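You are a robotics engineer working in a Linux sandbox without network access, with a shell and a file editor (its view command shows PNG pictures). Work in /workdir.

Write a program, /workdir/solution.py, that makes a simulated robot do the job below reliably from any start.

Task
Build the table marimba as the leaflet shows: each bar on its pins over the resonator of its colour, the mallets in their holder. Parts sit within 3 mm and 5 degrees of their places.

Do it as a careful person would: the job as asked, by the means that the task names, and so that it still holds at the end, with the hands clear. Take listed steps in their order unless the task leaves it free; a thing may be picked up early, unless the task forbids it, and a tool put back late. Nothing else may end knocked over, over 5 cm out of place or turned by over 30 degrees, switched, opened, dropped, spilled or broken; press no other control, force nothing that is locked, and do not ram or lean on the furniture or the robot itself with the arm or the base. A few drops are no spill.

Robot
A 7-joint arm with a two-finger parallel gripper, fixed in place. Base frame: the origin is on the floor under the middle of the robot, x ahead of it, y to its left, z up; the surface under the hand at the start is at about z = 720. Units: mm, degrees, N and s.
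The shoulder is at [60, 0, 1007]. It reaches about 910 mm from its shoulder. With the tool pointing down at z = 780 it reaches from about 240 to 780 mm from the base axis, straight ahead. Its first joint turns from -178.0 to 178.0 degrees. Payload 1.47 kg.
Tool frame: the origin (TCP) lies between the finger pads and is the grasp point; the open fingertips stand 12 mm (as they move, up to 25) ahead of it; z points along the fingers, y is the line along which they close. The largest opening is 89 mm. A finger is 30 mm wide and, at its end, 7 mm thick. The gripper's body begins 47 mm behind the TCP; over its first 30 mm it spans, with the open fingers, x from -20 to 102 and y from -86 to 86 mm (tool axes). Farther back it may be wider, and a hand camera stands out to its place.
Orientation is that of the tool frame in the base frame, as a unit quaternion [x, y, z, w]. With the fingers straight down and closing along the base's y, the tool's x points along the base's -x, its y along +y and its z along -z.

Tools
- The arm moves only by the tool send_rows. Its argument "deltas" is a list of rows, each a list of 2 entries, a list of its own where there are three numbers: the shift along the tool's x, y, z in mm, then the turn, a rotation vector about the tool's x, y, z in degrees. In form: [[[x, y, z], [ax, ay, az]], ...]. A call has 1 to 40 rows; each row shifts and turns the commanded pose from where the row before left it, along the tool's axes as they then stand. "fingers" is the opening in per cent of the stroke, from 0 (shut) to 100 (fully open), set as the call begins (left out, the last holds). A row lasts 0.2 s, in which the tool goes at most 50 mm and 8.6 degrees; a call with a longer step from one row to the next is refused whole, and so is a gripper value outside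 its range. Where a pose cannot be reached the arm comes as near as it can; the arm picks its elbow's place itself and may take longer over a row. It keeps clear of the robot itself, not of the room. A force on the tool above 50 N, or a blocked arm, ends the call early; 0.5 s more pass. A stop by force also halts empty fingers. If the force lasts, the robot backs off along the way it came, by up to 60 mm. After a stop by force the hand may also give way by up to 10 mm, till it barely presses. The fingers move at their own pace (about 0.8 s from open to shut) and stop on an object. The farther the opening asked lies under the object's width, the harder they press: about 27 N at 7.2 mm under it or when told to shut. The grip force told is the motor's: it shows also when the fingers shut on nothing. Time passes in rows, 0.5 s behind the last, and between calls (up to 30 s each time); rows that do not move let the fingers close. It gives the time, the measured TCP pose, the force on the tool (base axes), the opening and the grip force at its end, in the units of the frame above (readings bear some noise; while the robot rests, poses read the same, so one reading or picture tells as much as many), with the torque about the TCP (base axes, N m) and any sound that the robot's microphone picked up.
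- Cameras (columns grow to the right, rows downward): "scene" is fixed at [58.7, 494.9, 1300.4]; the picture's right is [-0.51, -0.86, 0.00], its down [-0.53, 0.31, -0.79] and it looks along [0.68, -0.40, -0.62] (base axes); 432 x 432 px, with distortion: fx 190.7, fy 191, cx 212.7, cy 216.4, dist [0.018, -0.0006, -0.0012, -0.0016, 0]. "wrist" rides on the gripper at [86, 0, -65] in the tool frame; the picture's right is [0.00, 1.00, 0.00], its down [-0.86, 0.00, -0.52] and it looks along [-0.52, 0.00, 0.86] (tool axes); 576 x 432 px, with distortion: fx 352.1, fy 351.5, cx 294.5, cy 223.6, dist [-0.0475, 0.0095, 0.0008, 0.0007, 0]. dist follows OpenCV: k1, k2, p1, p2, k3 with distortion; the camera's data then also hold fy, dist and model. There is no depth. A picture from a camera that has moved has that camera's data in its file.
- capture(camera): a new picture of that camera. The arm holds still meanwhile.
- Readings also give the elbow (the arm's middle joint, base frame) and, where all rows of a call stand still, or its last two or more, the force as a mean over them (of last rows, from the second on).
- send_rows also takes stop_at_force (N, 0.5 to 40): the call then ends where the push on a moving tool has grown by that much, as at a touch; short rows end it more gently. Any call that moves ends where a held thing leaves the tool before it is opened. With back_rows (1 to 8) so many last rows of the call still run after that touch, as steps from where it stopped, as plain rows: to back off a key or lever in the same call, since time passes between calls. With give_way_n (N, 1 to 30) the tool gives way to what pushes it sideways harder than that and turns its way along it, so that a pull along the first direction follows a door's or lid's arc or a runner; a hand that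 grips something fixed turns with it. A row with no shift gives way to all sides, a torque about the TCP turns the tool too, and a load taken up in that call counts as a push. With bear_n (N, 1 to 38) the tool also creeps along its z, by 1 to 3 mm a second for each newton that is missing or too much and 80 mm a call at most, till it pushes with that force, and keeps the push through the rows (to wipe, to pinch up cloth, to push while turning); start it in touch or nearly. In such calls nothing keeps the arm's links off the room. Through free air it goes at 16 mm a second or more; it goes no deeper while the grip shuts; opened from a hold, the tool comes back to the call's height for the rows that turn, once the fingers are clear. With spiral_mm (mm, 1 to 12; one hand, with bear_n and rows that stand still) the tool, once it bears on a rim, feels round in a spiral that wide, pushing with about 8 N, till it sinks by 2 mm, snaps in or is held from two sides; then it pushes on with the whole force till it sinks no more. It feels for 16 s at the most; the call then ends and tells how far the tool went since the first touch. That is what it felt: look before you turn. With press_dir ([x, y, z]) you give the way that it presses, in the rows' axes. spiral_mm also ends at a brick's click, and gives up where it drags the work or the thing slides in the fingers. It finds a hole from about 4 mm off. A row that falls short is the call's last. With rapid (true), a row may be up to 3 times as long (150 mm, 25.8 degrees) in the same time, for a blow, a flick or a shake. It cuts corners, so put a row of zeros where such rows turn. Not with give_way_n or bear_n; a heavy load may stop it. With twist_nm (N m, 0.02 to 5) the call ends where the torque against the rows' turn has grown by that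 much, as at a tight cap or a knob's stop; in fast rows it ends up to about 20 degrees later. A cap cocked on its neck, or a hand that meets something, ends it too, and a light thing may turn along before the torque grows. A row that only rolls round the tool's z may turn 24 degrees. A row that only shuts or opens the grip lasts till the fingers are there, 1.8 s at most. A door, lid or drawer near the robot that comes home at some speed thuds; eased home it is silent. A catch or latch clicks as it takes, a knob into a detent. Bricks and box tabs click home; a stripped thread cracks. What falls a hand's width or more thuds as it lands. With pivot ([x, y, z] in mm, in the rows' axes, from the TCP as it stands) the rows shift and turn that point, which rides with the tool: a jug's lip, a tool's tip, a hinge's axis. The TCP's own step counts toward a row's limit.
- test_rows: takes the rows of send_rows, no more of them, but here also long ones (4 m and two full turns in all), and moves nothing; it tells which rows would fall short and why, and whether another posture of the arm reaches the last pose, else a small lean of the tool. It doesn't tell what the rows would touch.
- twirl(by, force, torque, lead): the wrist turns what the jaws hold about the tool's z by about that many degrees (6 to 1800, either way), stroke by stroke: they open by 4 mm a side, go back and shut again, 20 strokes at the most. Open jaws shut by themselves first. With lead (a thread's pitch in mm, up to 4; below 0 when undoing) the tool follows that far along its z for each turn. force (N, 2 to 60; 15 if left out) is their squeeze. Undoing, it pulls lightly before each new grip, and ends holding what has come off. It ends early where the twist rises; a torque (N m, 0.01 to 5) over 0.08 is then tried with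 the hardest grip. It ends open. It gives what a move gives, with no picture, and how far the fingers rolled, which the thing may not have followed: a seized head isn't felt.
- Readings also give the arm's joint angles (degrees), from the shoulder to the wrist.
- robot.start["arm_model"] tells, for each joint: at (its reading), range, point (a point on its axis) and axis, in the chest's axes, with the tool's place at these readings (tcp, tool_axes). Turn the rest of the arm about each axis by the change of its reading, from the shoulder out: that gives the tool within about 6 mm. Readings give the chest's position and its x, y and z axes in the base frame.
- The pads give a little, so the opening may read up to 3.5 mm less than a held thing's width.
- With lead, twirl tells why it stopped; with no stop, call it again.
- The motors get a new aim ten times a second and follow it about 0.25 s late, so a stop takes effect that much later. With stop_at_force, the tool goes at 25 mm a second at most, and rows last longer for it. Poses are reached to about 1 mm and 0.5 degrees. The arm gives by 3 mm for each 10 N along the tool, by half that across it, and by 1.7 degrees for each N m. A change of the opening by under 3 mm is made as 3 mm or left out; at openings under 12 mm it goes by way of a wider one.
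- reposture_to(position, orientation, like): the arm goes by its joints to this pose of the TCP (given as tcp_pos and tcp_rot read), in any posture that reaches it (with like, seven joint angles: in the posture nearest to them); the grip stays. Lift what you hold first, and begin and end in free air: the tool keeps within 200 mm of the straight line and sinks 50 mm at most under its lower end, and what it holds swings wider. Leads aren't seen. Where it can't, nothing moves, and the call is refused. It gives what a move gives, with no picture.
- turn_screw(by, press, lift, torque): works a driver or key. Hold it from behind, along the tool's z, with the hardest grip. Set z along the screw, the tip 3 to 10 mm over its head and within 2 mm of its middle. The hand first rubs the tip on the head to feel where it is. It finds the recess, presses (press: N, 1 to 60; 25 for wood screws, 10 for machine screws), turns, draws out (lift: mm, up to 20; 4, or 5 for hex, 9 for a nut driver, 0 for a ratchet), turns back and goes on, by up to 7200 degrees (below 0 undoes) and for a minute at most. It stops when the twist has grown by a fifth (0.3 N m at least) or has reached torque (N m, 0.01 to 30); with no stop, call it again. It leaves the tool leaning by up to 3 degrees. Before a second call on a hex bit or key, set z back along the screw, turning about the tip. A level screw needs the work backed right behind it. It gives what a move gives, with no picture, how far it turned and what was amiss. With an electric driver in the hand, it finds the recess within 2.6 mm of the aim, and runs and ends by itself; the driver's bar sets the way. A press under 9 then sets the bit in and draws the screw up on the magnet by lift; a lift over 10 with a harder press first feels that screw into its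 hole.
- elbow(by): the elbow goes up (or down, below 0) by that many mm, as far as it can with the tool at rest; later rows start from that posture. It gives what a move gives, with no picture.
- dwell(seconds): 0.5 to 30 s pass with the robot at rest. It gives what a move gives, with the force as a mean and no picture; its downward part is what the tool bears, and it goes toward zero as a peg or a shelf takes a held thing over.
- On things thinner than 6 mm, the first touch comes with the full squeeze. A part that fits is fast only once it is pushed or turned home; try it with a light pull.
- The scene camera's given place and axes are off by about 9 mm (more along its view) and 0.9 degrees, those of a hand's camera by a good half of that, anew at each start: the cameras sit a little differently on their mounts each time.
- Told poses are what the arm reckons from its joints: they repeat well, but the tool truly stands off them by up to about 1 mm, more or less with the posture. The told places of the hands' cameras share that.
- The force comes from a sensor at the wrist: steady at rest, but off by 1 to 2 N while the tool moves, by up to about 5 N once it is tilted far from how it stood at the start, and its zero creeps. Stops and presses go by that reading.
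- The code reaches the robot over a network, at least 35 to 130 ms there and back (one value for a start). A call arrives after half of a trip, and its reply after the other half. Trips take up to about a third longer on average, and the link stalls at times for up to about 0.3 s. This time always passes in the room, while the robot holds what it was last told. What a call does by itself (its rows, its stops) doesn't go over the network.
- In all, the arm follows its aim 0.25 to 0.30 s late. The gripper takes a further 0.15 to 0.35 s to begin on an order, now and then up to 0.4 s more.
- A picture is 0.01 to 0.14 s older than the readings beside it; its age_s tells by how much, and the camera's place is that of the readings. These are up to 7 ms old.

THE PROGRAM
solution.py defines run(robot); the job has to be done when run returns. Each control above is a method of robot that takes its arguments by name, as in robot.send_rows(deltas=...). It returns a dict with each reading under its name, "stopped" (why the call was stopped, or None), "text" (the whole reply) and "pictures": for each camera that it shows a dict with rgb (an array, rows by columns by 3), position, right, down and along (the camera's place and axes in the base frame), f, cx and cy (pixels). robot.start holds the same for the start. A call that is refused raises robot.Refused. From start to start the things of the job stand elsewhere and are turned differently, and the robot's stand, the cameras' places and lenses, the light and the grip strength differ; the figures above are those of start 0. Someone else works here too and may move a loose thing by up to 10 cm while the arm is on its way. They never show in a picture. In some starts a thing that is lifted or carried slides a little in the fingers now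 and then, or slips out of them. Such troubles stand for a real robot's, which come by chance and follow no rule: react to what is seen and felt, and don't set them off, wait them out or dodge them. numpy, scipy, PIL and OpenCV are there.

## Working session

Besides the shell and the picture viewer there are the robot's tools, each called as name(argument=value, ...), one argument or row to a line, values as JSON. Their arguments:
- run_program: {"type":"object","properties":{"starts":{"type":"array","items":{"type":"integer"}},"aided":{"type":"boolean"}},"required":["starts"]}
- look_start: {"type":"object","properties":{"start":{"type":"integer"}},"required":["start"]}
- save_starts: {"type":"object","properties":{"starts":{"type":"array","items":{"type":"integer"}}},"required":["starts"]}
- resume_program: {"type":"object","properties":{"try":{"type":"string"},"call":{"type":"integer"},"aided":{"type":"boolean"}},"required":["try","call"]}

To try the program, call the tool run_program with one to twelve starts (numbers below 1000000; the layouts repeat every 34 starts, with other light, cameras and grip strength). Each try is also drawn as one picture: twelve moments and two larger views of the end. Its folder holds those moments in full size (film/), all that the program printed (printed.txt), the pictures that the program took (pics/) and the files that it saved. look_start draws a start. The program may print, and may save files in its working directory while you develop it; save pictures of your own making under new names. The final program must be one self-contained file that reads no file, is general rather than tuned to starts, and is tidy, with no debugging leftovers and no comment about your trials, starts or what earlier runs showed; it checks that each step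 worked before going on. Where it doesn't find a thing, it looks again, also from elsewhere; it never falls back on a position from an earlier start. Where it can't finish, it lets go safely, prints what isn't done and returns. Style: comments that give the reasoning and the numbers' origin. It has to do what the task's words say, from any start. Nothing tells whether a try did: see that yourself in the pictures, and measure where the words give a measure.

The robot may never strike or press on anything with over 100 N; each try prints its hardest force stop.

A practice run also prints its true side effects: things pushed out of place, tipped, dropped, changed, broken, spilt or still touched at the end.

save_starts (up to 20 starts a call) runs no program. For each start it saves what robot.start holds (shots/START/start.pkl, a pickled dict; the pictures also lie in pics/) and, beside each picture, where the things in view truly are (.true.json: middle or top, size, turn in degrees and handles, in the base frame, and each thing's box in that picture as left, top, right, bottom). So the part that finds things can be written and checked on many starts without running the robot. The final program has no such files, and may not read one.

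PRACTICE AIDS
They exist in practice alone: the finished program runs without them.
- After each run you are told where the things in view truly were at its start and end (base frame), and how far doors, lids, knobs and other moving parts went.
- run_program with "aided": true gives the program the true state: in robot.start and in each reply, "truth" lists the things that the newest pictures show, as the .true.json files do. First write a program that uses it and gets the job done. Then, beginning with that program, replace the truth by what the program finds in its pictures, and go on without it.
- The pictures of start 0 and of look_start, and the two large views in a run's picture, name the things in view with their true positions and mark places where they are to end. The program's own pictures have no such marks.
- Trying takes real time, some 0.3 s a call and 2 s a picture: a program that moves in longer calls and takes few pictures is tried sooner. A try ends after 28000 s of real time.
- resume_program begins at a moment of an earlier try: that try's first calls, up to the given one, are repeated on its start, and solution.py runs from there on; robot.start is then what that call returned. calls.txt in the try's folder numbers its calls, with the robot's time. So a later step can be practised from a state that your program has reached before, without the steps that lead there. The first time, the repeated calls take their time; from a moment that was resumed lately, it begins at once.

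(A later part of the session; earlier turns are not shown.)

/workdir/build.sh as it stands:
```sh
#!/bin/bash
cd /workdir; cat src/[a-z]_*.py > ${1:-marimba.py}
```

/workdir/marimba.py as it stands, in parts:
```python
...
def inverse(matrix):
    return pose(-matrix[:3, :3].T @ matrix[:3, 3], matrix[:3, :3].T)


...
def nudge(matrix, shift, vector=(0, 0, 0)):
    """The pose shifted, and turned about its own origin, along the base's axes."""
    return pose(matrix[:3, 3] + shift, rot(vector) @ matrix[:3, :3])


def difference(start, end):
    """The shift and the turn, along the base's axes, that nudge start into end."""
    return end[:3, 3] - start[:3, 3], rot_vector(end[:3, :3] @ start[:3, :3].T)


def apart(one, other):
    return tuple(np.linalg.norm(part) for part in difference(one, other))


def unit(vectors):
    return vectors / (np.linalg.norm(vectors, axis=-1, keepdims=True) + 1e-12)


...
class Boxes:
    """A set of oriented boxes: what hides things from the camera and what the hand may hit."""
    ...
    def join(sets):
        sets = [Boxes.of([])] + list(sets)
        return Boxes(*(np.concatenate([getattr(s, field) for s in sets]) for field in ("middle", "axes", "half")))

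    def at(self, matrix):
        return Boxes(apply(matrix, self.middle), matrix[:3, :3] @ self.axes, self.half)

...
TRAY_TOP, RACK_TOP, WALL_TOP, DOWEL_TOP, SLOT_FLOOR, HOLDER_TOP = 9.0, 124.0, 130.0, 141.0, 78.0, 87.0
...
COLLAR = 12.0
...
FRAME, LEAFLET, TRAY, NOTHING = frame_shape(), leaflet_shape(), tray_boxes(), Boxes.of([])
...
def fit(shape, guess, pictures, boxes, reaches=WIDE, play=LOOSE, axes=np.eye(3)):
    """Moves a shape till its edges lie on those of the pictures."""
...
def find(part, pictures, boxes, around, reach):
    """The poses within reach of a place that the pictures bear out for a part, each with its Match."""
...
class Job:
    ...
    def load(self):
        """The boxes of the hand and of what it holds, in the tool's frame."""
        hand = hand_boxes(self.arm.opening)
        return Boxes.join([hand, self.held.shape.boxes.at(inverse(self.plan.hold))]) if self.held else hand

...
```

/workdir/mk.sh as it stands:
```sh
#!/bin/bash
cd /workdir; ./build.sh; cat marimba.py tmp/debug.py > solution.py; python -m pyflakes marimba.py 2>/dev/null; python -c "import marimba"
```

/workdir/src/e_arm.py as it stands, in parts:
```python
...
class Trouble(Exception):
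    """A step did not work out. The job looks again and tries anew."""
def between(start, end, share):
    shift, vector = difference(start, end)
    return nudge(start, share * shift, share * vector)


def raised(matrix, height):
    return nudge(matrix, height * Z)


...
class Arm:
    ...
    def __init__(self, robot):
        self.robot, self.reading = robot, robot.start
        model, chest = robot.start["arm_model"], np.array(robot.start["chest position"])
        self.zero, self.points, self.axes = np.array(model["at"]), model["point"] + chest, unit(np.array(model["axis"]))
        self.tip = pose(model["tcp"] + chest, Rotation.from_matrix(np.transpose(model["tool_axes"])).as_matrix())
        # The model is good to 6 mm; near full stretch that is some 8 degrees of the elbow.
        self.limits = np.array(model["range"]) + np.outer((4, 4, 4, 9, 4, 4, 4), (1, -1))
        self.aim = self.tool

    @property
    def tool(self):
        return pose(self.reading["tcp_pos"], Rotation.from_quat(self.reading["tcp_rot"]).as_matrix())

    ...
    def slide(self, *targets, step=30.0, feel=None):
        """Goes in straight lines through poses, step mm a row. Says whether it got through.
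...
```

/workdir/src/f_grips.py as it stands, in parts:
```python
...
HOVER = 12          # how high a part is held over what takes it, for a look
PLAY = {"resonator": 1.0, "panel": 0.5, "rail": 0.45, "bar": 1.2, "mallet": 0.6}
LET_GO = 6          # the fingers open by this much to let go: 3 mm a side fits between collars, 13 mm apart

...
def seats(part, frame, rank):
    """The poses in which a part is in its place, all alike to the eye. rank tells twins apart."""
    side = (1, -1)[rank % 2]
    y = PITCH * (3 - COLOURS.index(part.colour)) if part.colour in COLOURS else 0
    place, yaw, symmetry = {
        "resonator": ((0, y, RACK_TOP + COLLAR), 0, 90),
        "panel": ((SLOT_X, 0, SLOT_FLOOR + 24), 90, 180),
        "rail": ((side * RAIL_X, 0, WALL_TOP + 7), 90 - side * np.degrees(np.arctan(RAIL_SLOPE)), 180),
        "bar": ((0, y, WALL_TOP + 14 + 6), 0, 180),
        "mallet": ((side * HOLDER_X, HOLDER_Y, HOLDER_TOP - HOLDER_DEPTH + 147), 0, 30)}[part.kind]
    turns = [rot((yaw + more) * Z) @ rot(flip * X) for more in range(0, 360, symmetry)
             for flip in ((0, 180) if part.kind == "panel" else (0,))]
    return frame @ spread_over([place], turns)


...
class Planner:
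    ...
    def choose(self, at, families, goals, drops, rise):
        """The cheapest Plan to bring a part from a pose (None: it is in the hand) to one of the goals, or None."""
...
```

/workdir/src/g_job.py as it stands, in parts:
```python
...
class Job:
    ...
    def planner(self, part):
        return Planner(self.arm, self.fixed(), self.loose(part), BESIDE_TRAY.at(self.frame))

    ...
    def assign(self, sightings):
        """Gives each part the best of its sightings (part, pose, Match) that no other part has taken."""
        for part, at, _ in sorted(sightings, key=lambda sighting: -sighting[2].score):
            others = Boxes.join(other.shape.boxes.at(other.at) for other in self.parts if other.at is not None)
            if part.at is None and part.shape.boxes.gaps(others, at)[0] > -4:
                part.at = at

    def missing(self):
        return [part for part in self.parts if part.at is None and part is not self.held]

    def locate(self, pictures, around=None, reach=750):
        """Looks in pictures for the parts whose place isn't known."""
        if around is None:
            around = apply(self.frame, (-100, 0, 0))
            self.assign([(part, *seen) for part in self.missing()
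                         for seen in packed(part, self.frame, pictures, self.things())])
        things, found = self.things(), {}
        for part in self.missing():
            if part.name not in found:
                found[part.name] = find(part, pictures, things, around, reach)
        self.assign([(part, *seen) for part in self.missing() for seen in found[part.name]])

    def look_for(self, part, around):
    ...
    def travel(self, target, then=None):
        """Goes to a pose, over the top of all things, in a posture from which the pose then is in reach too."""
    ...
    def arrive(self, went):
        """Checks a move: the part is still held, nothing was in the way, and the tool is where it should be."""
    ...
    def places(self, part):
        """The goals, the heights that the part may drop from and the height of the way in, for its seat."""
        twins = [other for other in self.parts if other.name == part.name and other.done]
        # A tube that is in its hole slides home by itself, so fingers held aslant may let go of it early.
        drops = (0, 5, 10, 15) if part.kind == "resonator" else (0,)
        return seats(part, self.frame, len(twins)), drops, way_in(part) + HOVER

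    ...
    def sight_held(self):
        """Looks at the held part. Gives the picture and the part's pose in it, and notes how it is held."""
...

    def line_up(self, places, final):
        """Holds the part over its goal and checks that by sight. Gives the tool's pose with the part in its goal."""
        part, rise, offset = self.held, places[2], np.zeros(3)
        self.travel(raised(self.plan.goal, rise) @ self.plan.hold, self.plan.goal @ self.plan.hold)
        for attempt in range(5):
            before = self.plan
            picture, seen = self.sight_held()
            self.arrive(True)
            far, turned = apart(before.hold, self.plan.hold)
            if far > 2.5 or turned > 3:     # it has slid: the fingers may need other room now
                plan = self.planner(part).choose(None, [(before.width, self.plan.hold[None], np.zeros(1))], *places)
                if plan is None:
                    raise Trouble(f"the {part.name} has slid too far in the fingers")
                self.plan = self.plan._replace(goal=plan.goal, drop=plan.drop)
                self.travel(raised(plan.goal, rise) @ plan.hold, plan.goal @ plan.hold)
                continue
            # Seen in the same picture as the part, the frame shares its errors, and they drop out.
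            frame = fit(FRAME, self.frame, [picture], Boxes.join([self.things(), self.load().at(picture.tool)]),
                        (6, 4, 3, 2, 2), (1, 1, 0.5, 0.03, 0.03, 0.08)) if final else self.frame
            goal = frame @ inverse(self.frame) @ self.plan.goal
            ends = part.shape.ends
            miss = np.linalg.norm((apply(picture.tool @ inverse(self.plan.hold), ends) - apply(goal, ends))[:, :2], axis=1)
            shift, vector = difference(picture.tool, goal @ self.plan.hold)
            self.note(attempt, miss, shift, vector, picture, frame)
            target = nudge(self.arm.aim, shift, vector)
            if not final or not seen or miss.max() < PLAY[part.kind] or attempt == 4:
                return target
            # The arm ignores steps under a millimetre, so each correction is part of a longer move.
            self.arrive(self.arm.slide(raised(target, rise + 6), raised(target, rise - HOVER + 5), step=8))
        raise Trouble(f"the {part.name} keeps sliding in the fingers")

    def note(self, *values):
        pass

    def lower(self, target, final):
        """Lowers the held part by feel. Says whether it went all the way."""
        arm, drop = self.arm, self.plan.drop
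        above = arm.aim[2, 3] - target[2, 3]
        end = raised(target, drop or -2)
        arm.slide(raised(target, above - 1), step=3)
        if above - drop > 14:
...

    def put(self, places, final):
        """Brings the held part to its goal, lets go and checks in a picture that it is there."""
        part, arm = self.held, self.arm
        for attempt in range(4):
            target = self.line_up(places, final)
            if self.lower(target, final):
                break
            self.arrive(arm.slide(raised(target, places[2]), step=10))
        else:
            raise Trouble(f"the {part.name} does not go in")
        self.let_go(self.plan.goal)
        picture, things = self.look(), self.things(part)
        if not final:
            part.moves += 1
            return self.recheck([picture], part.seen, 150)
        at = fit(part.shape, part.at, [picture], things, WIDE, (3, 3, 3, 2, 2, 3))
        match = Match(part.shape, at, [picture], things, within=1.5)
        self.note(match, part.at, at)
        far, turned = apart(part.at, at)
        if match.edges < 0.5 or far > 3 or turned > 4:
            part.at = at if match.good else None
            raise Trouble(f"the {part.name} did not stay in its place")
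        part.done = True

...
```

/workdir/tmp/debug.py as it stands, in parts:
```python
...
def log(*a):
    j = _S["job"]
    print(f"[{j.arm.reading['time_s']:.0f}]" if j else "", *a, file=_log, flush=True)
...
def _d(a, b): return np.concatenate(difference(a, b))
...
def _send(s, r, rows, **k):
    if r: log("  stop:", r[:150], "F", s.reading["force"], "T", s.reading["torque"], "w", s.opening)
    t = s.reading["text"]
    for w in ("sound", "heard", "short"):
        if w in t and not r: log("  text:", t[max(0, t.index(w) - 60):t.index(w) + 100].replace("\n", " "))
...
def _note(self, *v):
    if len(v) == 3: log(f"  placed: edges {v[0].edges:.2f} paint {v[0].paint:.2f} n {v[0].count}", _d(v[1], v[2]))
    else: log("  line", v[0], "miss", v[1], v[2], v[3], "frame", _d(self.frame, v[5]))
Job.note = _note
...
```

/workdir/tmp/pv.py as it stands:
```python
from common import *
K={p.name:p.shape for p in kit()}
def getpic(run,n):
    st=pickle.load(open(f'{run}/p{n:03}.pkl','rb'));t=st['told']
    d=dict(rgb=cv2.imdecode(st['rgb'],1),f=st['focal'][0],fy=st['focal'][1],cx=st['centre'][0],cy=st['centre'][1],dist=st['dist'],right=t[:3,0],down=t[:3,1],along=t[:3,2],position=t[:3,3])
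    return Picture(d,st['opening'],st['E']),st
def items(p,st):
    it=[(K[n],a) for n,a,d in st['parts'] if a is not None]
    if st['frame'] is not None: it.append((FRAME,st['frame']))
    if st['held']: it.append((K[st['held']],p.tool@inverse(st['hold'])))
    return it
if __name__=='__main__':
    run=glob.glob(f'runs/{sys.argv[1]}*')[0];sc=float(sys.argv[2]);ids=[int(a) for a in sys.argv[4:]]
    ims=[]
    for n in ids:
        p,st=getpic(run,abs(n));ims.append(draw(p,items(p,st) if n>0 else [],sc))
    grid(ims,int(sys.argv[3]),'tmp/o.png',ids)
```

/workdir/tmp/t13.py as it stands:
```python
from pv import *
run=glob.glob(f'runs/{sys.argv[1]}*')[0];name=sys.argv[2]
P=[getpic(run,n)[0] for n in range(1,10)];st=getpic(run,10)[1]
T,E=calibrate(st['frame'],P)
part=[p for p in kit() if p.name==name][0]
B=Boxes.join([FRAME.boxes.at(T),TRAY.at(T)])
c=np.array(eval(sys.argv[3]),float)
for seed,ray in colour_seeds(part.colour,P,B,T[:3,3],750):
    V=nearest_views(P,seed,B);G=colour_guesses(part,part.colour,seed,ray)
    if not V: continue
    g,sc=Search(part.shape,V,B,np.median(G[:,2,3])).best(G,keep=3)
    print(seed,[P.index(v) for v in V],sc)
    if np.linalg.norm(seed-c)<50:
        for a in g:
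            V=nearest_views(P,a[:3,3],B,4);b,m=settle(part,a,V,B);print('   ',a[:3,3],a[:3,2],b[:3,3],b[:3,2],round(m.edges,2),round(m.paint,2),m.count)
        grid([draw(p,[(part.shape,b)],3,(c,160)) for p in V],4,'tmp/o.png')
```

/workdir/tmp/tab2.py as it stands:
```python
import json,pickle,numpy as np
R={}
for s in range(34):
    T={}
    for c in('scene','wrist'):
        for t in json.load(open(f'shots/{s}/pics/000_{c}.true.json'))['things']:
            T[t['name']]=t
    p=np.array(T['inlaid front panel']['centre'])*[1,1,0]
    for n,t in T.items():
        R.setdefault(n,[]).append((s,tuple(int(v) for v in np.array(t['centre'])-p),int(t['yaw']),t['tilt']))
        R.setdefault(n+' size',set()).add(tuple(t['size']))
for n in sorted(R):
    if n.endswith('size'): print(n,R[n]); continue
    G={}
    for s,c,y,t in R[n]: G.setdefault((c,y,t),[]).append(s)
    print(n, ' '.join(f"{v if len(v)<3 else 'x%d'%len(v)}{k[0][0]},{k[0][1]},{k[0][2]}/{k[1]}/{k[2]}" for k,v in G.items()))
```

```bash
cd /workdir && export OMP_NUM_THREADS=1 OPENBLAS_NUM_THREADS=1 && ./build.sh && python tmp/tab2.py 2>/dev/null | sed -n '21p' | cut -c1-600; cat runs/009_start20/printed.txt | head -30 | cut -c1-250; python - <<'E'
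import json,glob
d=json.load(open(glob.glob('shots/20/pics/*scene.true.json')[0]))
for t in (d['things'] if isinstance(d,dict) else d): print(t['name'],t.get('centre'),t.get('size'))
E
```

```text
purple resonator x12139,355,757/-90/0 [1]215,439,757/41/0 [2]210,441,757/-157/0 [3]228,377,757/83/0 [4]217,389,757/-17/0 [5]219,391,757/43/0 [7]207,443,757/179/0 [9]223,434,757/142/0 [11]223,415,757/111/0 [13]192,411,757/-112/0 [15]204,393,757/133/0 [16]204,438,757/-143/0 [17]188,436,757/-21/0 [18]227,417,757/-81/0 [19]197,415,757/-111/0 [21]217,389,757/-171/0 [22]198,408,757/-66/0 [23]218,511,734/-109/84 [26]214,418,757/53/0 [28]192,436,757/140/0 [29]262,176,737/-94/71 [30]208,378,757/-164/0 [32]226,405,757/61/0
[625.1, 149.2, 879.0] [0.2, 0.1, 0.1]
[625.0, 149.2, 878.3] [0.3, -0.1, 0.0] [0.0, 0.05, -0.01]
[625.2, 149.2, 877.1] [0.3, -0.6, 0.2] [0.08, 0.05, 0.0]
[625.2, 149.3, 876.1] [0.1, -0.6, 0.0] [0.07, 0.03, 0.0]
[625.2, 149.2, 875.1] [0.3, -0.5, 0.9] [0.07, 0.0, 0.0]
[625.3, 149.3, 875.1] [-1.0, -0.8, 4.2] [0.02, 0.06, -0.02]
[625.4, 149.4, 875.0] [-1.8, -1.1, 5.4] [0.0, 0.1, -0.03]
[625.5, 149.4, 875.0] [-2.7, -1.3, 7.3] [-0.02, 0.13, -0.03]
[625.6, 149.5, 875.0] [-3.6, -1.5, 8.8] [-0.03, 0.16, -0.03]
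[626.12 149.71 874.97]
882.5 2 5 [625.6, 149.4, 875.3] [0.0, -0.3, 0.9] stopped in row 6: th
887.6 1 4 [625.1, 149.3, 875.4] [-0.2, 0.0, 0.8] stopped in row 15: t
Traceback (most recent call last):
  File "solution.py", line 1681, in run
    print(z,step,f,r['tcp_pos'],r['force'],r['stopped'][:20])
                                           ~~~~~~~~~~~~^^^^^
TypeError: 'NoneType' object is not subscriptable
red resonator [640.0, 310.0, 781.0] [32.0, 32.0, 105.0]
red marimba bar [493.0, -300.0, 742.0] [28.0, 172.0, 12.0]
orange resonator [640.0, -245.0, 777.0] [32.0, 32.0, 97.0]
orange marimba bar [516.0, 245.0, 742.0] [28.0, 162.0, 12.0]
yellow resonator [698.0, 438.0, 773.0] [32.0, 32.0, 89.0]
yellow marimba bar [509.0, 327.0, 742.0] [28.0, 152.0, 12.0]
green resonator [677.0, -365.0, 769.0] [32.0, 32.0, 81.0]
green marimba bar [493.0, -245.0, 742.0] [28.0, 143.0, 12.0]
teal resonator [700.0, 288.0, 765.0] [32.0, 32.0, 73.0]
teal marimba bar [478.0, 472.0, 736.0] [28.0, 133.0, 12.0]
blue resonator [693.0, -286.0, 761.0] [32.0, 32.0, 65.0]
blue marimba bar [527.0, -348.0, 742.0] [28.0, 124.0, 12.0]
purple resonator [640.0, 365.0, 757.0] [32.0, 32.0, 57.0]
purple marimba bar [378.0, 331.0, 726.0] [28.0, 114.0, 12.0]
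inlaid front panel [501.0, 10.0, 753.0] [338.0, 6.0, 48.0]
pin rail [457.0, 10.0, 745.0] [368.0, 14.0, 33.0]
```

```bash
cd /workdir && export OMP_NUM_THREADS=1 OPENBLAS_NUM_THREADS=1 && python tmp/t13.py 008 "purple resonator" 640,365,780
```

```text
[379.74 330.04 735.  ] [2, 1, 5] [1.09 1.08 1.07]
[640.31 364.95 786.  ] [2, 1, 0] [1.42 1.41 1.39]
    [638.73 363.23 791.12] [-0.05  0.03  1.  ] [640.08 364.44 787.64] [ 0. -0.  1.] 0.69 0.5 222
    [640.51 363.23 788.75] [-0.   -0.14  0.99] [640.15 364.37 787.28] [ 0. -0.  1.] 0.69 0.5 222
    [638.5  364.99 787.34] [-0.04  0.09  0.99] [640.17 364.36 787.21] [ 0. -0.  1.] 0.69 0.5 222
[645.97 366.05 759.  ] [2, 1, 0] [1.4  1.37 1.35]
    [640.64 364.71 788.28] [-0.07 -0.17  0.98] [640.16 364.37 787.28] [ 0. -0.  1.] 0.69 0.5 222
    [640.14 363.26 787.85] [ 0.05 -0.    1.  ] [640.24 364.33 787.  ] [ 0. -0.  1.] 0.69 0.5 222
    [639.   366.08 790.83] [0.02 0.16 0.99] [640.05 364.47 787.79] [0. 0. 1.] 0.68 0.5 221
[1001.27  -32.19  726.  ] [6, 3, 4] [0.99 0.96 0.92]
```

View /workdir/tmp/o.png

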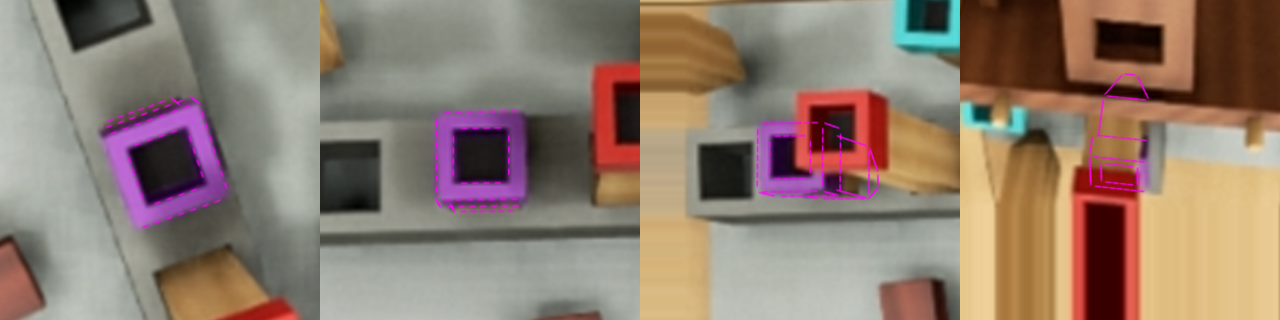

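```bash
cd /workdir && python - <<'E'
import re
def sub(f,a,b):
    s=open(f).read(); assert s.count(a)==1,(f,a,s.count(a)); open(f,'w').write(s.replace(a,b))
g='src/g_job.py'
sub(g,'''        things, found = self.things(), {}
        for part in self.missing():
            if part.name not in found:
                found[part.name] = find(part, pictures, things, around, reach)
        self.assign([(part, *seen) for part in self.missing() for seen in found[part.name]])
''','''        # A part that another one hides matches only once that one is known, so there are several rounds.
        wanted = None
        while wanted != self.missing():
            wanted, things = self.missing(), self.things()
            found = {name: find(part, pictures, things, around, reach)
                     for name, part in {part.name: part for part in wanted}.items()}
            self.assign([(part, *seen) for part in wanted for seen in found[part.name]])
''')
s=open(g).read()
a=s.index('    def line_up(');b=s.index('    def put(')
s=s[:a]+'''    def line_up(self, places, final):
        """Holds the part over its goal and checks that by sight. Gives the tool's pose with the part in its goal."""
        part, rise = self.held, places[2]
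        self.travel(raised(self.plan.goal, rise) @ self.plan.hold, self.plan.goal @ self.plan.hold)
        for _ in range(6):
            before = self.plan
            picture, seen = self.sight_held()
            self.arrive(True)
            far, turned = apart(before.hold, self.plan.hold)
            if far > 3 or turned > 3:       # it has slid: the fingers may need other room now
                plan = self.planner(part).choose(None, [(before.width, self.plan.hold[None], np.zeros(1))], *places)
                if plan is None:
                    raise Trouble(f"the {part.name} has slid too far in the fingers")
                self.plan = self.plan._replace(goal=plan.goal, drop=plan.drop)
                self.travel(raised(plan.goal, rise) @ plan.hold, plan.goal @ plan.hold)
                continue
            # Seen in the same picture as the part, the frame shares its errors, and they drop out.
            frame = fit(FRAME, self.frame, [picture], Boxes.join([self.things(), self.load().at(picture.tool)]),
                        (6, 4, 3, 2, 2), (1, 1, 0.5, 0.03, 0.03, 0.08)) if final else self.frame
            target = frame @ inverse(self.frame) @ self.plan.goal @ self.plan.hold
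            self.note(seen, *difference(picture.tool, target), frame)
            # The tool comes to rest about half a millimetre farther out than it is told.
            return nudge(target, -0.5 * unit(target[:3, 3] * (1, 1, 0)))
        raise Trouble(f"the {part.name} keeps sliding in the fingers")

    def note(self, *values):
        pass

    def lower(self, target, final):
        """Lowers the held part by feel. Says whether it went all the way."""
        arm, drop = self.arm, self.plan.drop
        above = arm.aim[2, 3] - target[2, 3]
        end = raised(target, drop or -3)
        arm.slide(raised(target, above - 2), step=3)
        if above - drop > 14:
            went = arm.slide(raised(end, 9), step=4.5, feel=7) and arm.slide(end, step=2, feel=6)
        else:
            went = arm.slide(end, step=2, feel=6)
        self.arrive(True)
        # A part that has missed its hole stands 11 mm too high at the least.
        return went or not final or arm.tool[2, 3] - target[2, 3] < drop + 4.5

'''+s[b:]
open(g,'w').write(s)
sub('src/f_grips.py','''"resonator": ((0, y, RACK_TOP + COLLAR), 0, 90),''','''"resonator": ((0, y, RACK_TOP + COLLAR + 1.5), 0, 90),''')
sub('src/f_grips.py','''PLAY = {"resonator": 1.0, "panel": 0.5, "rail": 0.45, "bar": 1.2, "mallet": 0.6}\n''','')
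sub('src/e_arm.py','''                self.aim = self.tool
                return False
''','''                # A stop by touch leaves the aim on the line, as far along as the tool got.
                self.aim = self.tool
                if feel:
                    line = way[-1][:3, 3] - way[0][:3, 3]
                    self.aim = between(way[0], way[-1], (self.tool[:3, 3] - way[0][:3, 3]) @ line / (line @ line))
                return False
''')
sub('tmp/debug.py','''log("  line", v[0], "miss", v[1], v[2], v[3], "frame", _d(self.frame, v[5]))''','''log("  line", v[0], v[1], v[2], "frame", _d(self.frame, v[3])[[0,1,2,5]])''')
sub('tmp/debug.py','''log("  stop:", r[:150],''','''log("  stop:", r[:18] if "by as much as was asked" in r else r[:150],''')
E
./mk.sh
```

```text
(no output)
```

run_program(
  starts=[20],
)

```text
start 20: the program ran to its end; ended at 604 s after 377 calls; force stops 0; side effects: none; picture: runs/010_start20/film.png
truly, at the start (base frame, mm): red resonator middle [640.0, 310.0, 781.0], turned -90.0 degrees; red marimba bar middle [493.0, -300.0, 742.0], turned -90.0 degrees; orange resonator middle [640.0, -245.0, 777.0], turned -90.0 degrees; orange marimba bar middle [516.0, 245.0, 742.0], turned -80.0 degrees; yellow resonator middle [698.0, 438.0, 773.0], turned -164.0 degrees; yellow marimba bar middle [509.0, 327.0, 742.0], turned -84.0 degrees; green resonator middle [677.0, -365.0, 769.0], turned 1.0 degrees; green marimba bar middle [493.0, -245.0, 742.0], turned -90.0 degrees; teal resonator middle [700.0, 288.0, 765.0], turned 177.0 degrees; teal marimba bar middle [478.0, 472.0, 736.0], turned 155.0 degrees; blue resonator middle [693.0, -286.0, 761.0], turned 133.0 degrees; blue marimba bar middle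 [527.0, -348.0, 742.0], turned 89.0 degrees; purple resonator middle [640.0, 365.0, 757.0], turned -90.0 degrees; purple marimba bar middle [378.0, 331.0, 726.0], turned -179.0 degrees; inlaid front panel middle [501.0, 10.0, 753.0], turned -90.0 degrees; pin rail middle [457.0, 10.0, 745.0], turned -90.0 degrees
truly, at the end (base frame, mm): red marimba bar middle [626.0, 150.0, 870.0], turned -90.0 degrees; orange resonator middle [624.0, 104.0, 809.0], turned 0.0 degrees; orange marimba bar middle [625.0, 105.0, 870.0], turned -90.0 degrees; yellow resonator middle [625.0, 60.0, 813.0], turned -90.0 degrees; yellow marimba bar middle [624.0, 60.0, 870.0], turned -90.0 degrees; green resonator middle [624.0, 14.0, 817.0], turned -180.0 degrees; green marimba bar middle [625.0, 16.0, 870.0], turned -90.0 degrees; teal resonator middle [625.0, -30.0, 821.0], turned 90.0 degrees; teal marimba bar middle [626.0, -30.0, 870.0], turned 90.0 degrees; blue resonator middle [625.0, -75.0, 825.0], turned 90.0 degrees; blue marimba bar middle [625.0, -76.0, 870.0], turned 90.0 degrees; purple resonator middle [625.0, -120.0, 829.0], turned -179.0 degrees; purple marimba bar middle [378.0, 331.0, 726.0], turned -179.0 degrees; inlaid front panel middle [559.0, 15.0, 820.0], turned -90.0 degrees; pin rail middle [585.0, 14.0, 866.0], turned 94.0 degrees; marimba mallet middle [640.0, -415.0, 808.0], turned -90.0 degrees
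teal resonator: the teal resonator does not go in
purple bar: the hand finds no room to take the purple bar
purple bar: the hand finds no room to take the purple bar
purple bar: the hand finds no room to take the purple bar
purple bar: the hand finds no room to take the purple bar
Stopped: the next step would cover what is missing
Not done: purple bar, mallet, mallet
```

View /workdir/runs/010_start20/film.png

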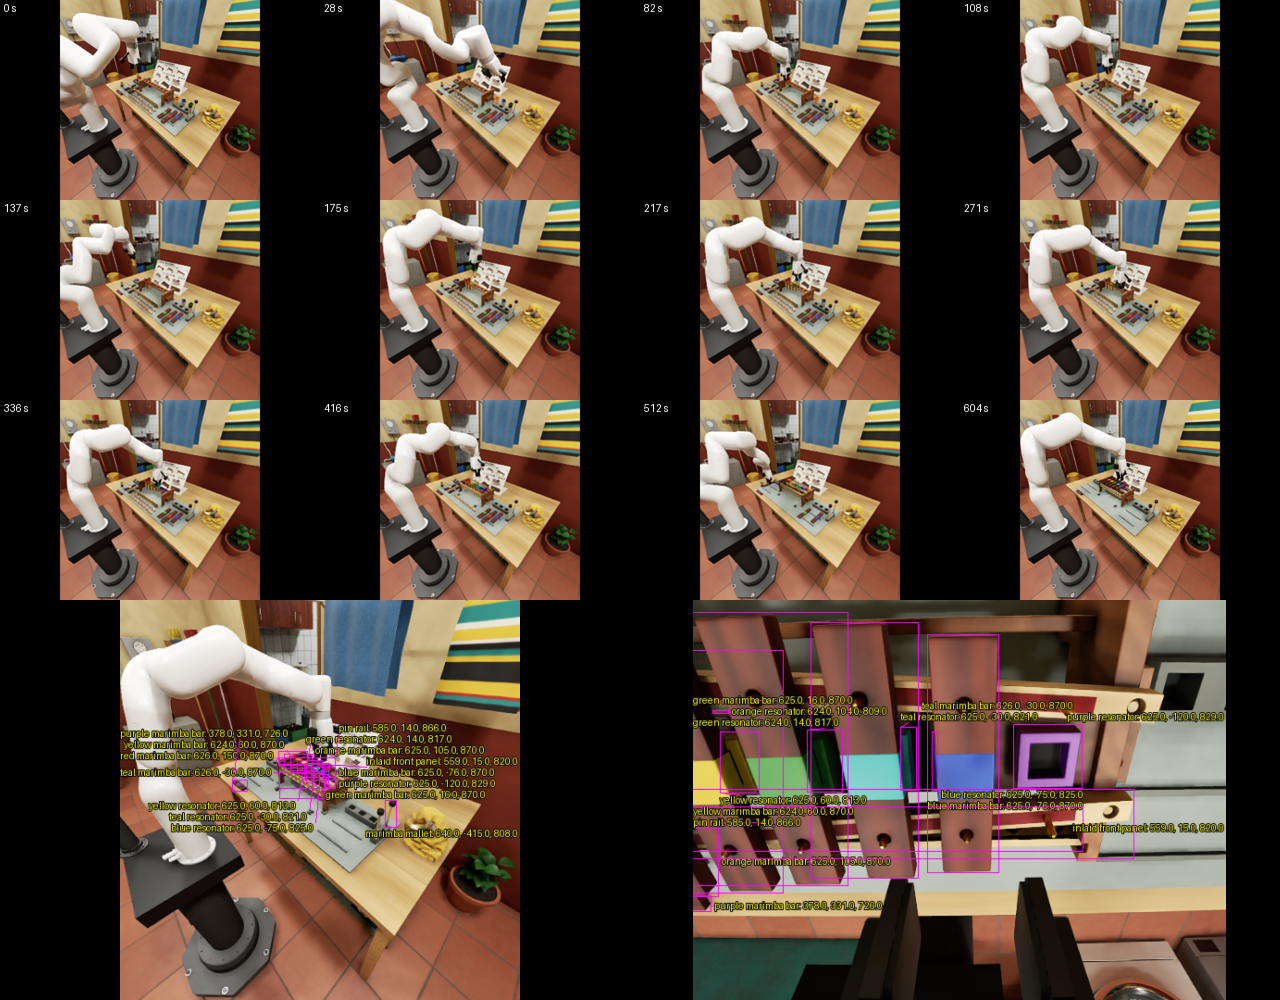

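```bash
cd /workdir && grep -v "pic \|approach:\|located" runs/010_start20/log.txt | sed 's/  */ /g' | cut -c1-150
```

```text
[28] frame [624.94 14.6 720.5 ] [ 0. 0.03 -0. ] E [ 1.41 -6.76 7.08 -0.39 -0.46 0.68] leaflet [781.49 43.27 725.78]
[28] RED RESONATOR [640. 309. 834.] cost 2.2 w32/46 tilt 0/0 drop 0 final True hold [ 0. 0. 15.92]
[71] took: width 32.0 25.7 F [0.0, -0.2, -0.2]
[76] held: change [ 0.08 0.58 -1.05 0.13 -0.06 -0.21] edges 0.79 paint 1.00 n 80
[76] line True [ -0.94 -0.02 -106.06] [-0.07 -0.04 -0.36] frame [ 0.28 -0.12 -0.17 0.01]
[84] stop: stopped in row 5: F [-0.5, 0.0, 1.2] T [-0.04, 0.01, 0.0] w 32.0
[84] lowered True [ 0.32 0.24 1.4 0.1 0.1 -0.12] F [-0.5, 0.0, 1.2] T [-0.04, 0.01, 0.0]
[87] placed: edges 0.93 paint 1.00 n 57 [-0.05 -0.55 -0.18 1.36 -0.05 0.05]
[87] ORANGE RESONATOR [ 640. -245. 826.] cost 2.1 w32/46 tilt 0/0 drop 0 final True hold [ 0. 0. 15.92]
[102] took: width 32.0 25.8 F [-0.4, -0.2, 0.0]
[107] held: change [ 1.43 0.41 -1.39 -0.45 0.35 0.14] edges 0.77 paint 0.53 n 71
[107] line True [ -1.12 -1.16 -98.94] [-0.47 0.41 0.17] frame [-0.39 0.1 -0.24 -0. ]
[115] stop: stopped in row 5: F [2.3, 2.2, 1.1] T [0.08, -0.1, 0.03] w 32.0
[115] lowered True [-0.05 0.35 2.58 0.26 -0.24 -0.05] F [2.3, 2.2, 1.1] T [0.08, -0.1, 0.03]
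[118] placed: edges 0.93 paint 0.72 n 57 [-0.05 -1.9 -0.83 0.25 -0.05 0.2 ]
[118] YELLOW RESONATOR [699. 438. 818.] cost 3.0 w32/46 tilt 20/20 drop 0 final True hold [-8.52 0. 17.42]
[135] took: width 32.0 26.1 F [-0.2, 0.1, -0.1]
[142] held: change [-0.04 0.35 -0.6 0.29 0.58 0.15] edges 0.87 paint 0.76 n 73
[142] line True [ -0.51 -0.6 -89.8 ] [-0.65 -0.4 0.03] frame [ 0.17 -0.7 0.32 0.06]
[149] lowered True [ 0.09 0.16 0.43 0.36 -0.14 0.07] F [-1.7, -0.6, 3.6] T [0.09, -0.03, -0.01]
[152] placed: edges 0.92 paint 1.00 n 57 [ 0.58 -0.55 0.19 0.81 0.19 0.31]
[152] GREEN RESONATOR [ 677. -366. 810.] cost 2.3 w32/46 tilt 10/10 drop 0 final True hold [ 0. 4.33 18.54]
[169] took: width 32.0 26.2 F [-0.2, 0.4, -0.4]
[176] held: change [ 0.87 0.39 -1.26 -0.48 1.32 0. ] edges 0.86 paint 1.00 n 69
[176] line True [ -0.4 -1.94 -81.92] [-1.45 0.66 0.26] frame [ 0.24 -0.81 0.61 0.03]
[183] stop: stopped in row 5: F [0.6, 1.2, 1.5] T [0.06, -0.01, 0.03] w 32.0
[183] lowered True [-0.53 0.18 0.84 0.16 0.07 -0.23] F [0.6, 1.2, 1.5] T [0.06, -0.01, 0.03]
[186] placed: edges 0.93 paint 0.92 n 57 [-0.54 -2.01 -1.04 0.71 0.37 -0.59]
[186] TEAL RESONATOR [700. 287. 803.] cost 1.8 w32/46 tilt 0/0 drop 0 final True hold [ 0. 0. 15.92]
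[204] took: width 32.0 26.2 F [0.0, -0.3, -0.6]
[209] held: change [ 1.56 0.35 -2.06 -0.5 1.37 -0.85] edges 0.73 paint 0.95 n 80
[209] line True [ -1.25 0.47 -74.95] [ 1.24 -0.29 -0.96] frame [-0.69 -0.46 0.4 0.04]
[213] stop: stopped in row 9: F [-0.8, -2.6, 0.3] T [-0.14, 0.0, 0.03] w 32.0
[213] lowered False [-0.11 -2.48 45.71 -0.48 -0.1 -0. ] F [-0.8, -2.6, 0.3] T [-0.14, 0.0, 0.03]
[215] held: change [-1.62 0.14 1.33 0.39 -0.92 -0.27] edges 0.80 paint 0.94 n 78
[215] line True [ -0.86 -1.4 -71.88] [-1.13 0.37 -0.3 ] frame [-0.44 -0.41 0.51 0.04]
[219] stop: stopped in row 9: F [-0.7, -0.5, 0.4] T [-0.05, 0.03, 0.01] w 32.0
[219] lowered False [-0.08 -0.43 44.1 -0.05 -0.02 -0.06] F [-0.7, -0.5, 0.4] T [-0.05, 0.03, 0.01]
[221] held: change [ 1.33 -0.19 -1.08 -0.53 0.87 -0.52] edges 0.81 paint 0.96 n 81
[221] line True [ -0.97 0.27 -73.39] [ 0.81 -0.41 -0.34] frame [ 0.19 -0.57 0.8 0.05]
[224] stop: stopped in row 8: F [-1.5, -1.6, 0.6] T [-0.13, 0.13, 0.03] w 32.0
[224] lowered False [ 0.77 -0.99 47.57 -0.35 -0.05 -0.2 ] F [-1.5, -1.6, 0.6] T [-0.13, 0.13, 0.03]
[226] held: change [-1.24 0.12 0.99 0.17 -1.01 -0.08] edges 0.76 paint 0.95 n 80
[226] line True [ -1.28 -0.9 -71.77] [-1.27 0.13 0.01] frame [-0.19 -0.27 0.6 0.04]
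[230] stop: stopped in row 8: F [-1.8, -0.9, 1.2] T [-0.1, 0.11, 0.03] w 32.0
[230] lowered False [ 0.13 -0.79 44.5 0.1 0.32 -0.02] F [-1.8, -0.9, 1.2] T [-0.1, 0.11, 0.03]
[231] ! put the teal resonator does not go in
[242] lowered True [ 0.12 0.18 0.66 -0.1 0.05 -0.1 ] F [-1.3, -1.0, 4.6] T [-0.07, 0.09, 0.0]
[246] BLUE RESONATOR [ 693. -286. 794.] cost 1.7 w32/46 tilt 0/0 drop 0 final True hold [ 0. 0. 15.92]
[262] took: width 32.0 26.0 F [-0.7, -0.4, -0.3]
[267] held: change [ 1.14 0.02 -1.65 -1.42 0.6 0.03] edges 0.75 paint 0.98 n 75
[267] line True [ -1.05 0.52 -66. ] [ 0.77 -1.35 -0.12] frame [-0.1 -0.51 0.51 0.03]
[273] stop: stopped in row 5: F [-1.3, -2.3, 1.4] T [-0.1, 0.07, 0.0] w 32.0
[273] lowered True [ 0.06 -0.64 1.61 -0.44 0.09 0.02] F [-1.3, -2.3, 1.4] T [-0.1, 0.07, 0.0]
[276] placed: edges 0.93 paint 1.00 n 57 [-0.14 -0.21 1.42 -0.54 0.01 0.2 ]
[276] PURPLE RESONATOR [640. 365. 787.] cost 1.7 w32/46 tilt 0/0 drop 0 final True hold [ 0. 0. 15.92]
[292] took: width 32.0 25.7 F [-0.1, -0.4, -0.7]
[298] held: change [ 2.45 0.18 -2.21 0.64 1.49 0.81] edges 0.66 paint 0.95 n 73
[300] held: change [-1.32 -0.05 1.15 -0.72 -0.97 -0.19] edges 0.74 paint 0.94 n 73
[300] line True [ -1.89 -1.31 -54.66] [-0.76 -0.65 -0.05] frame [-0.15 -0.33 0.48 0.05]
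[305] stop: stopped in row 5: F [-0.2, -1.5, 1.4] T [-0.02, 0.01, -0.03] w 32.0
[305] lowered True [ 0.41 -0.66 1.55 -0.36 -0.11 -0.02] F [-0.2, -1.5, 1.4] T [-0.02, 0.01, -0.03]
[309] placed: edges 0.92 paint 1.00 n 57 [ 0.28 1.12 -0.79 0.06 -0.29 -0.17]
[309] TEAL RESONATOR [699. 286. 800.] cost 1.8 w32/46 tilt 2/0 drop 0 final True hold [ 0. 0. 15.92]
[325] took: width 32.0 25.8 F [-0.2, -0.3, -0.7]
[330] held: change [ 3.15 0.49 -4.49 -1.07 1.03 0.18] edges 0.73 paint 0.95 n 82
[331] held: change [-1.44 0.37 1.2 1.32 -0.96 -0.18] edges 0.74 paint 0.93 n 86
[331] line True [ -0.34 -0.98 -71.74] [-1.21 1.28 0.03] frame [-0.18 -0.49 0.54 0.02]
[337] lowered True [-0.48 -0.42 4.23 0.01 -0.19 -0.03] F [-0.3, -1.0, -0.1] T [0.04, -0.07, 0.0]
[340] placed: edges 0.93 paint 1.00 n 57 [ 0.21 0.14 0.35 -0.3 0.04 0.19]
[340] PANEL [501. 10. 754.] cost 0.7 w6/20 tilt 0/0 drop 0 final True hold [ 0. 0. 25.03]
[356] took: width 6.0 25.5 F [-0.1, -0.2, -0.4]
[360] held: change [ 0.07 0.19 2.24 0.08 -0.54 -0.06] edges 0.82 paint 1.00 n 18
[360] line True [ -0.23 -0.41 -61.79] [ 0.43 -0.06 -0.11] frame [ 0.37 -0.19 0.31 0.02]
[366] lowered True [ 0.15 0.45 -3.21 -0.21 -0.11 0.12] F [-0.7, -1.1, -0.6] T [-0.11, -0.06, -0.05]
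[369] placed: edges 0.94 paint 1.00 n 62 [ 0.56 -0.05 -2.74 -0.34 0.08 0.14]
[369] RAIL [416. 10. 738.] cost 2.1 w14/28 tilt 2/0 drop 0 final True hold [ 0. 0. 24.32]
[382] took: width 14.0 26.3 F [0.0, -0.6, -0.4]
[387] held: change [ 0.54 0.35 -2.75 -0.17 -4.67 -0.08] edges 0.85 paint 0.20 n 61
[388] held: change [ 0.03 0.03 -0.53 -0.15 -0.16 -0.01] edges 0.82 paint 0.20 n 61
[388] line True [ -1.16 1.24 -23.9 ] [0.08 0.1 0.16] frame [-0.25 0.71 -0.07 0.08]
[392] stop: stopped in row 5: F [0.0, 0.0, 1.0] T [-0.24, -0.04, 0.04] w 14.0
[392] lowered False [ 0.12 0.29 4.68 -0.47 -0.03 -0.05] F [0.0, 0.0, 1.0] T [-0.24, -0.04, 0.04]
[394] held: change [-1.03 0.04 0.14 0.26 -3.34 -0.02] edges 0.85 paint 0.20 n 62
[395] held: change [ 0.28 -0.03 -0.62 0.15 -0.5 0.02] edges 0.81 paint 0.20 n 60
[395] line True [ -0.33 0.33 -22.99] [ 0.69 -0.36 0.07] frame [-0.08 0.11 -0.08 0.05]
[399] stop: stopped in row 5: F [-0.6, -0.1, 0.9] T [0.03, -0.01, 0.05] w 14.0
[399] lowered False [-0.06 0.57 4.56 -0.24 -0.01 0.08] F [-0.6, -0.1, 0.9] T [0.03, -0.01, 0.05]
[401] held: change [ 0.01 0.05 -0.9 0.07 -3.51 0.04] edges 0.80 paint 0.20 n 61
[408] held: change [-0.99 -0.02 -0.52 0.01 -1.5 -0.05] edges 0.84 paint 0.20 n 64
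[408] line True [ -0.59 -1.1 -23.04] [-1.66 0.21 -0.25] frame [0.02 0. 1.25 0.06]
[412] stop: stopped in row 5: F [-0.3, 0.3, 1.3] T [0.37, 0.04, 0.08] w 14.0
[412] lowered True [-0.33 0.51 3.92 0.43 -0.05 0.06] F [-0.3, 0.3, 1.3] T [0.37, 0.04, 0.08]
[416] placed: edges 0.97 paint 0.20 n 132 [-0.11 -0.53 -0.36 0.48 -0.47 0.06]
[416] RAIL [457. 10. 738.] cost 1.6 w14/28 tilt 0/0 drop 0 final True hold [ 0. 0. 21.82]
[431] took: width 14.0 26.3 F [-0.2, 0.0, -0.3]
[438] held: change [-2.61 0.48 -0.69 -0.14 -1.91 -0.13] edges 0.82 paint 0.20 n 69
[438] line True [ -0.19 -2.12 -24.24] [-1.96 -0.38 -0.29] frame [-0.09 -0.08 -0.01 0.03]
[442] stop: stopped in row 5: F [-0.3, -0.5, 1.0] T [0.21, -0.01, 0.0] w 14.0
[442] lowered True [ 0.12 -0.12 1.48 0.69 -0.21 0.07] F [-0.3, -0.5, 1.0] T [0.21, -0.01, 0.0]
[446] placed: edges 0.97 paint 0.20 n 150 [ 0.5 -0.67 -0.29 0.32 -0.07 0.1 ]
[446] RED BAR [ 493. -300. 743.] cost 2.2 w28/42 tilt 0/0 drop 0 final True hold [ 0. 0. 22.14]
[460] took: width 28.0 25.7 F [-0.5, -0.3, -0.1]
[464] held: change [-0.88 0.49 -0.21 0.04 -0.06 -0.02] edges 0.83 paint 0.89 n 56
[464] line True [ 0.72 -0.13 -30.27] [ 0.09 0.01 -0.1 ] frame [ 0.08 -0.14 0.29 -0.02]
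[469] lowered True [ 0.67 -0.03 0.08 -0.19 -0.08 0.16] F [-1.5, -0.5, 3.1] T [-0.01, 0.04, -0.03]
[472] placed: edges 0.88 paint 1.00 n 94 [ 2.03 0.23 0.1 -0.29 1.51 0.02]
[472] ORANGE BAR [517. 245. 743.] cost 2.3 w28/42 tilt 0/0 drop 0 final True hold [-36. 0. 24.14]
[486] took: width 28.0 25.7 F [-0.4, -0.3, -0.3]
[491] held: change [-0.72 0.34 0.58 0.17 -0.72 -0.2 ] edges 0.87 paint 1.00 n 74
[491] line True [ -0.98 1.73 -31.64] [-0.3 -0.68 -0.22] frame [-0.35 0.32 -0.29 0.01]
[496] lowered True [ 0.51 -0.86 0.6 0.06 -0.11 0.2 ] F [-1.9, -0.5, 5.0] T [-0.05, 0.12, -0.02]
[500] placed: edges 0.94 paint 1.00 n 79 [ 0.91 -0.22 0.79 -0.11 -0.53 0.12]
[500] YELLOW BAR [509. 326. 743.] cost 1.9 w28/42 tilt 1/0 drop 0 final True hold [ 0. 0. 24.14]
[512] took: width 28.0 26.1 F [0.0, -0.4, -0.7]
[516] held: change [-0.55 0.51 -1.04 0.2 -0.9 -0.13] edges 0.87 paint 0.24 n 75
[516] line True [ -1.11 -0.23 -32.34] [-0.27 -0.7 -0.01] frame [-0.55 -0.69 -0.26 0.04]
[521] stop: stopped in row 5: F [-0.4, -0.3, 0.6] T [0.01, 0.02, 0.0] w 28.0
[521] lowered True [ 0.16 -0.03 0.95 0.08 0.19 0.1 ] F [-0.4, -0.3, 0.6] T [0.01, 0.02, 0.0]
[524] placed: edges 0.95 paint 1.00 n 87 [ 0.07 -0.77 1.49 -0.17 -0.51 -0.1 ]
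[524] GREEN BAR [ 493. -245. 743.] cost 1.9 w28/42 tilt 0/0 drop 0 final True hold [ 0. 0. 24.14]
[537] took: width 28.0 25.3 F [-0.6, 0.4, 0.2]
[541] held: change [-1.09 0.51 -0.86 -0.07 -0.34 -0.06] edges 0.91 paint 1.00 n 77
[541] line True [ 0.57 0.62 -30.99] [ 0.1 -0.4 -0.05] frame [-0.46 0. 0.01 0.02]
[546] stop: stopped in row 5: F [-0.2, 0.0, 0.7] T [-0.04, -0.01, 0.0] w 28.0
[546] lowered True [ 0.68 0.14 0.51 0.27 -0.03 0.04] F [-0.2, 0.0, 0.7] T [-0.04, -0.01, 0.0]
[549] placed: edges 0.91 paint 1.00 n 93 [ 0.23 0.4 -0.07 0.09 0.12 0.01]
[549] TEAL BAR [480. 471. 736.] cost 2.6 w28/42 tilt 11/0 drop 0 final True hold [18. 0. 24.14]
[564] took: width 28.0 26.0 F [-0.6, 0.4, -0.1]
[570] held: change [-0.87 0.42 -1.21 0.21 -0.92 -0.01] edges 0.86 paint 1.00 n 59
[570] line True [ 0.18 0.46 -32.8 ] [-0.11 -0.89 -0.01] frame [ 0.49 -0.55 0.33 -0. ]
[575] lowered True [ 0.07 -0.27 0.25 -0.02 0.43 0.13] F [-1.3, 0.0, 3.4] T [-0.03, 0.19, -0.02]
[578] placed: edges 0.95 paint 1.00 n 89 [ 1.16 -0.28 0.74 0.07 -0.4 0.12]
[578] BLUE BAR [ 527. -349. 742.] cost 2.1 w28/42 tilt 7/0 drop 0 final True hold [-18. 0. 24.14]
[592] took: width 28.0 26.1 F [-0.7, -0.3, -0.2]
[595] held: change [-0.38 0.41 -0.5 0.24 -0.08 -0.12] edges 0.88 paint 1.00 n 82
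[595] line True [ -0.24 0.16 -31.89] [-0.22 -0.13 -0.02] frame [-0.3 -0.56 0.07 0.02]
[600] stop: stopped in row 5: F [-0.2, -0.3, 0.6] T [0.02, -0.01, -0.01] w 28.0
[600] lowered True [ 0.58 -0.43 0.82 0.12 -0.18 0.1 ] F [-0.2, -0.3, 0.6] T [0.02, -0.01, -0.01]
[604] placed: edges 0.94 paint 1.00 n 77 [ 0.46 -0.73 0.68 0.2 -0.21 -0.05]
[604] ! prepare the hand finds no room to take the purple bar
[604] ! approach the hand finds no room to take the purple bar
[604] ! prepare the hand finds no room to take the purple bar
[604] ! approach the hand finds no room to take the purple bar
[604] ! prepare the hand finds no room to take the purple bar
[604] ! approach the hand finds no room to take the purple bar
[604] ! prepare the hand finds no room to take the purple bar
[604] ! approach the hand finds no room to take the purple bar
[604] cpu 77 pictures 69
```

```bash
cd /workdir && grep -n "" runs/010_start20/calls.txt | awk 'NR>=118 && NR<=135' | cut -c1-170; grep "pic" runs/010_start20/log.txt | awk '$1>="[380]" && $1<="[447]"' | cut -c1-110
```

```text
118:118 224.3 s send_rows
119:119 225.5 s send_rows
120:120 226.4 s send_rows
121:121 226.4 s capture
122:122 227.5 s send_rows
123:123 229.8 s send_rows
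124:124 231.0 s send_rows
125:125 232.2 s send_rows
126:126 234.2 s reposture_to
127:127 236.4 s send_rows
128:128 238.0 s send_rows
129:129 240.4 s send_rows
130:130 242.0 s send_rows
131:131 243.7 s send_rows
132:132 245.6 s send_rows
133:133 248.8 s send_rows
134:134 250.7 s reposture_to
135:135 252.6 s send_rows
[387]   pic 42 lag [ 0.65 -0.06 -0.05 -0.13 -0.06  0.27] q [  1.  29.   0.  88.  -0.  63. -85.]
[388]   pic 43 lag [ 0.94 -0.53  0.29  0.09  0.04 -0.08] q [ -2.  29.   2.  88.   4.  63. -89.]
[394]   pic 44 lag [ 0.33  0.26 -0.33 -0.04 -0.07 -0.06] q [ -2.  29.   2.  88.   4.  62. -89.]
[395]   pic 45 lag [ 0.21 -0.56 -0.77 -0.2   0.18 -0.02] q [ -4.  29.   3.  89.   7.  62. -91.]
[401]   pic 46 lag [-0.15  0.47 -0.47 -0.04  0.21 -0.02] q [ -5.  29.   4.  89.   8.  62. -92.]
[408]   pic 47 lag [ 0.56  0.56  0.9   0.16 -0.12  0.27] q [  6.  31.   0.  86. -13.  66. 105.]
[416]   pic 48 lag [ 0.67  0.35 -0.39  0.02  0.01  0.08] q [  7.  30.  -1.  80. -14.  74. 104.]
[424]   pic 49 lag [ 0.46  0.3  -0.19 -0.19  0.02 -0.11] q [  2.  -1.  -0. 142.  -1.  39. -88.]
[438]   pic 50 lag [0.64 0.15 0.62 0.06 0.12 0.2 ] q [  1.  14.   1. 110.  -0.  56.  88.]
[446]   pic 51 lag [ 0.37 -0.07 -0.06  0.03 -0.26  0.07] q [  2.  11.   0. 106.  -2.  62.  90.]
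```

```bash
cd /workdir && export OMP_NUM_THREADS=1 OPENBLAS_NUM_THREADS=1 && python tmp/pv.py 010 1.15 2 41 43 45 47 && cp solution.py tmp/sol_010.py && cat > solution.py <<'E'
import numpy as np
def run(robot):
    def show(r): print(r['time_s'], r['tcp_pos'], r['tcp_rot'], r['force'], r['torque'], r['grip_width'], (r['stopped'] or '')[:200]); return r
    show(robot.start)
    Z=[[0,0,0],[0,0,0]]
    r=show(robot.send_rows(deltas=[Z]*10, bear_n=8, give_way_n=2))
    print(r['text'][:600])
    r=show(robot.send_rows(deltas=[Z]*15, bear_n=8, give_way_n=2))
    r=show(robot.send_rows(deltas=[Z]*10, bear_n=8, spiral_mm=3))
    print(r['text'][:600])
E
```

```text
(no output)
```

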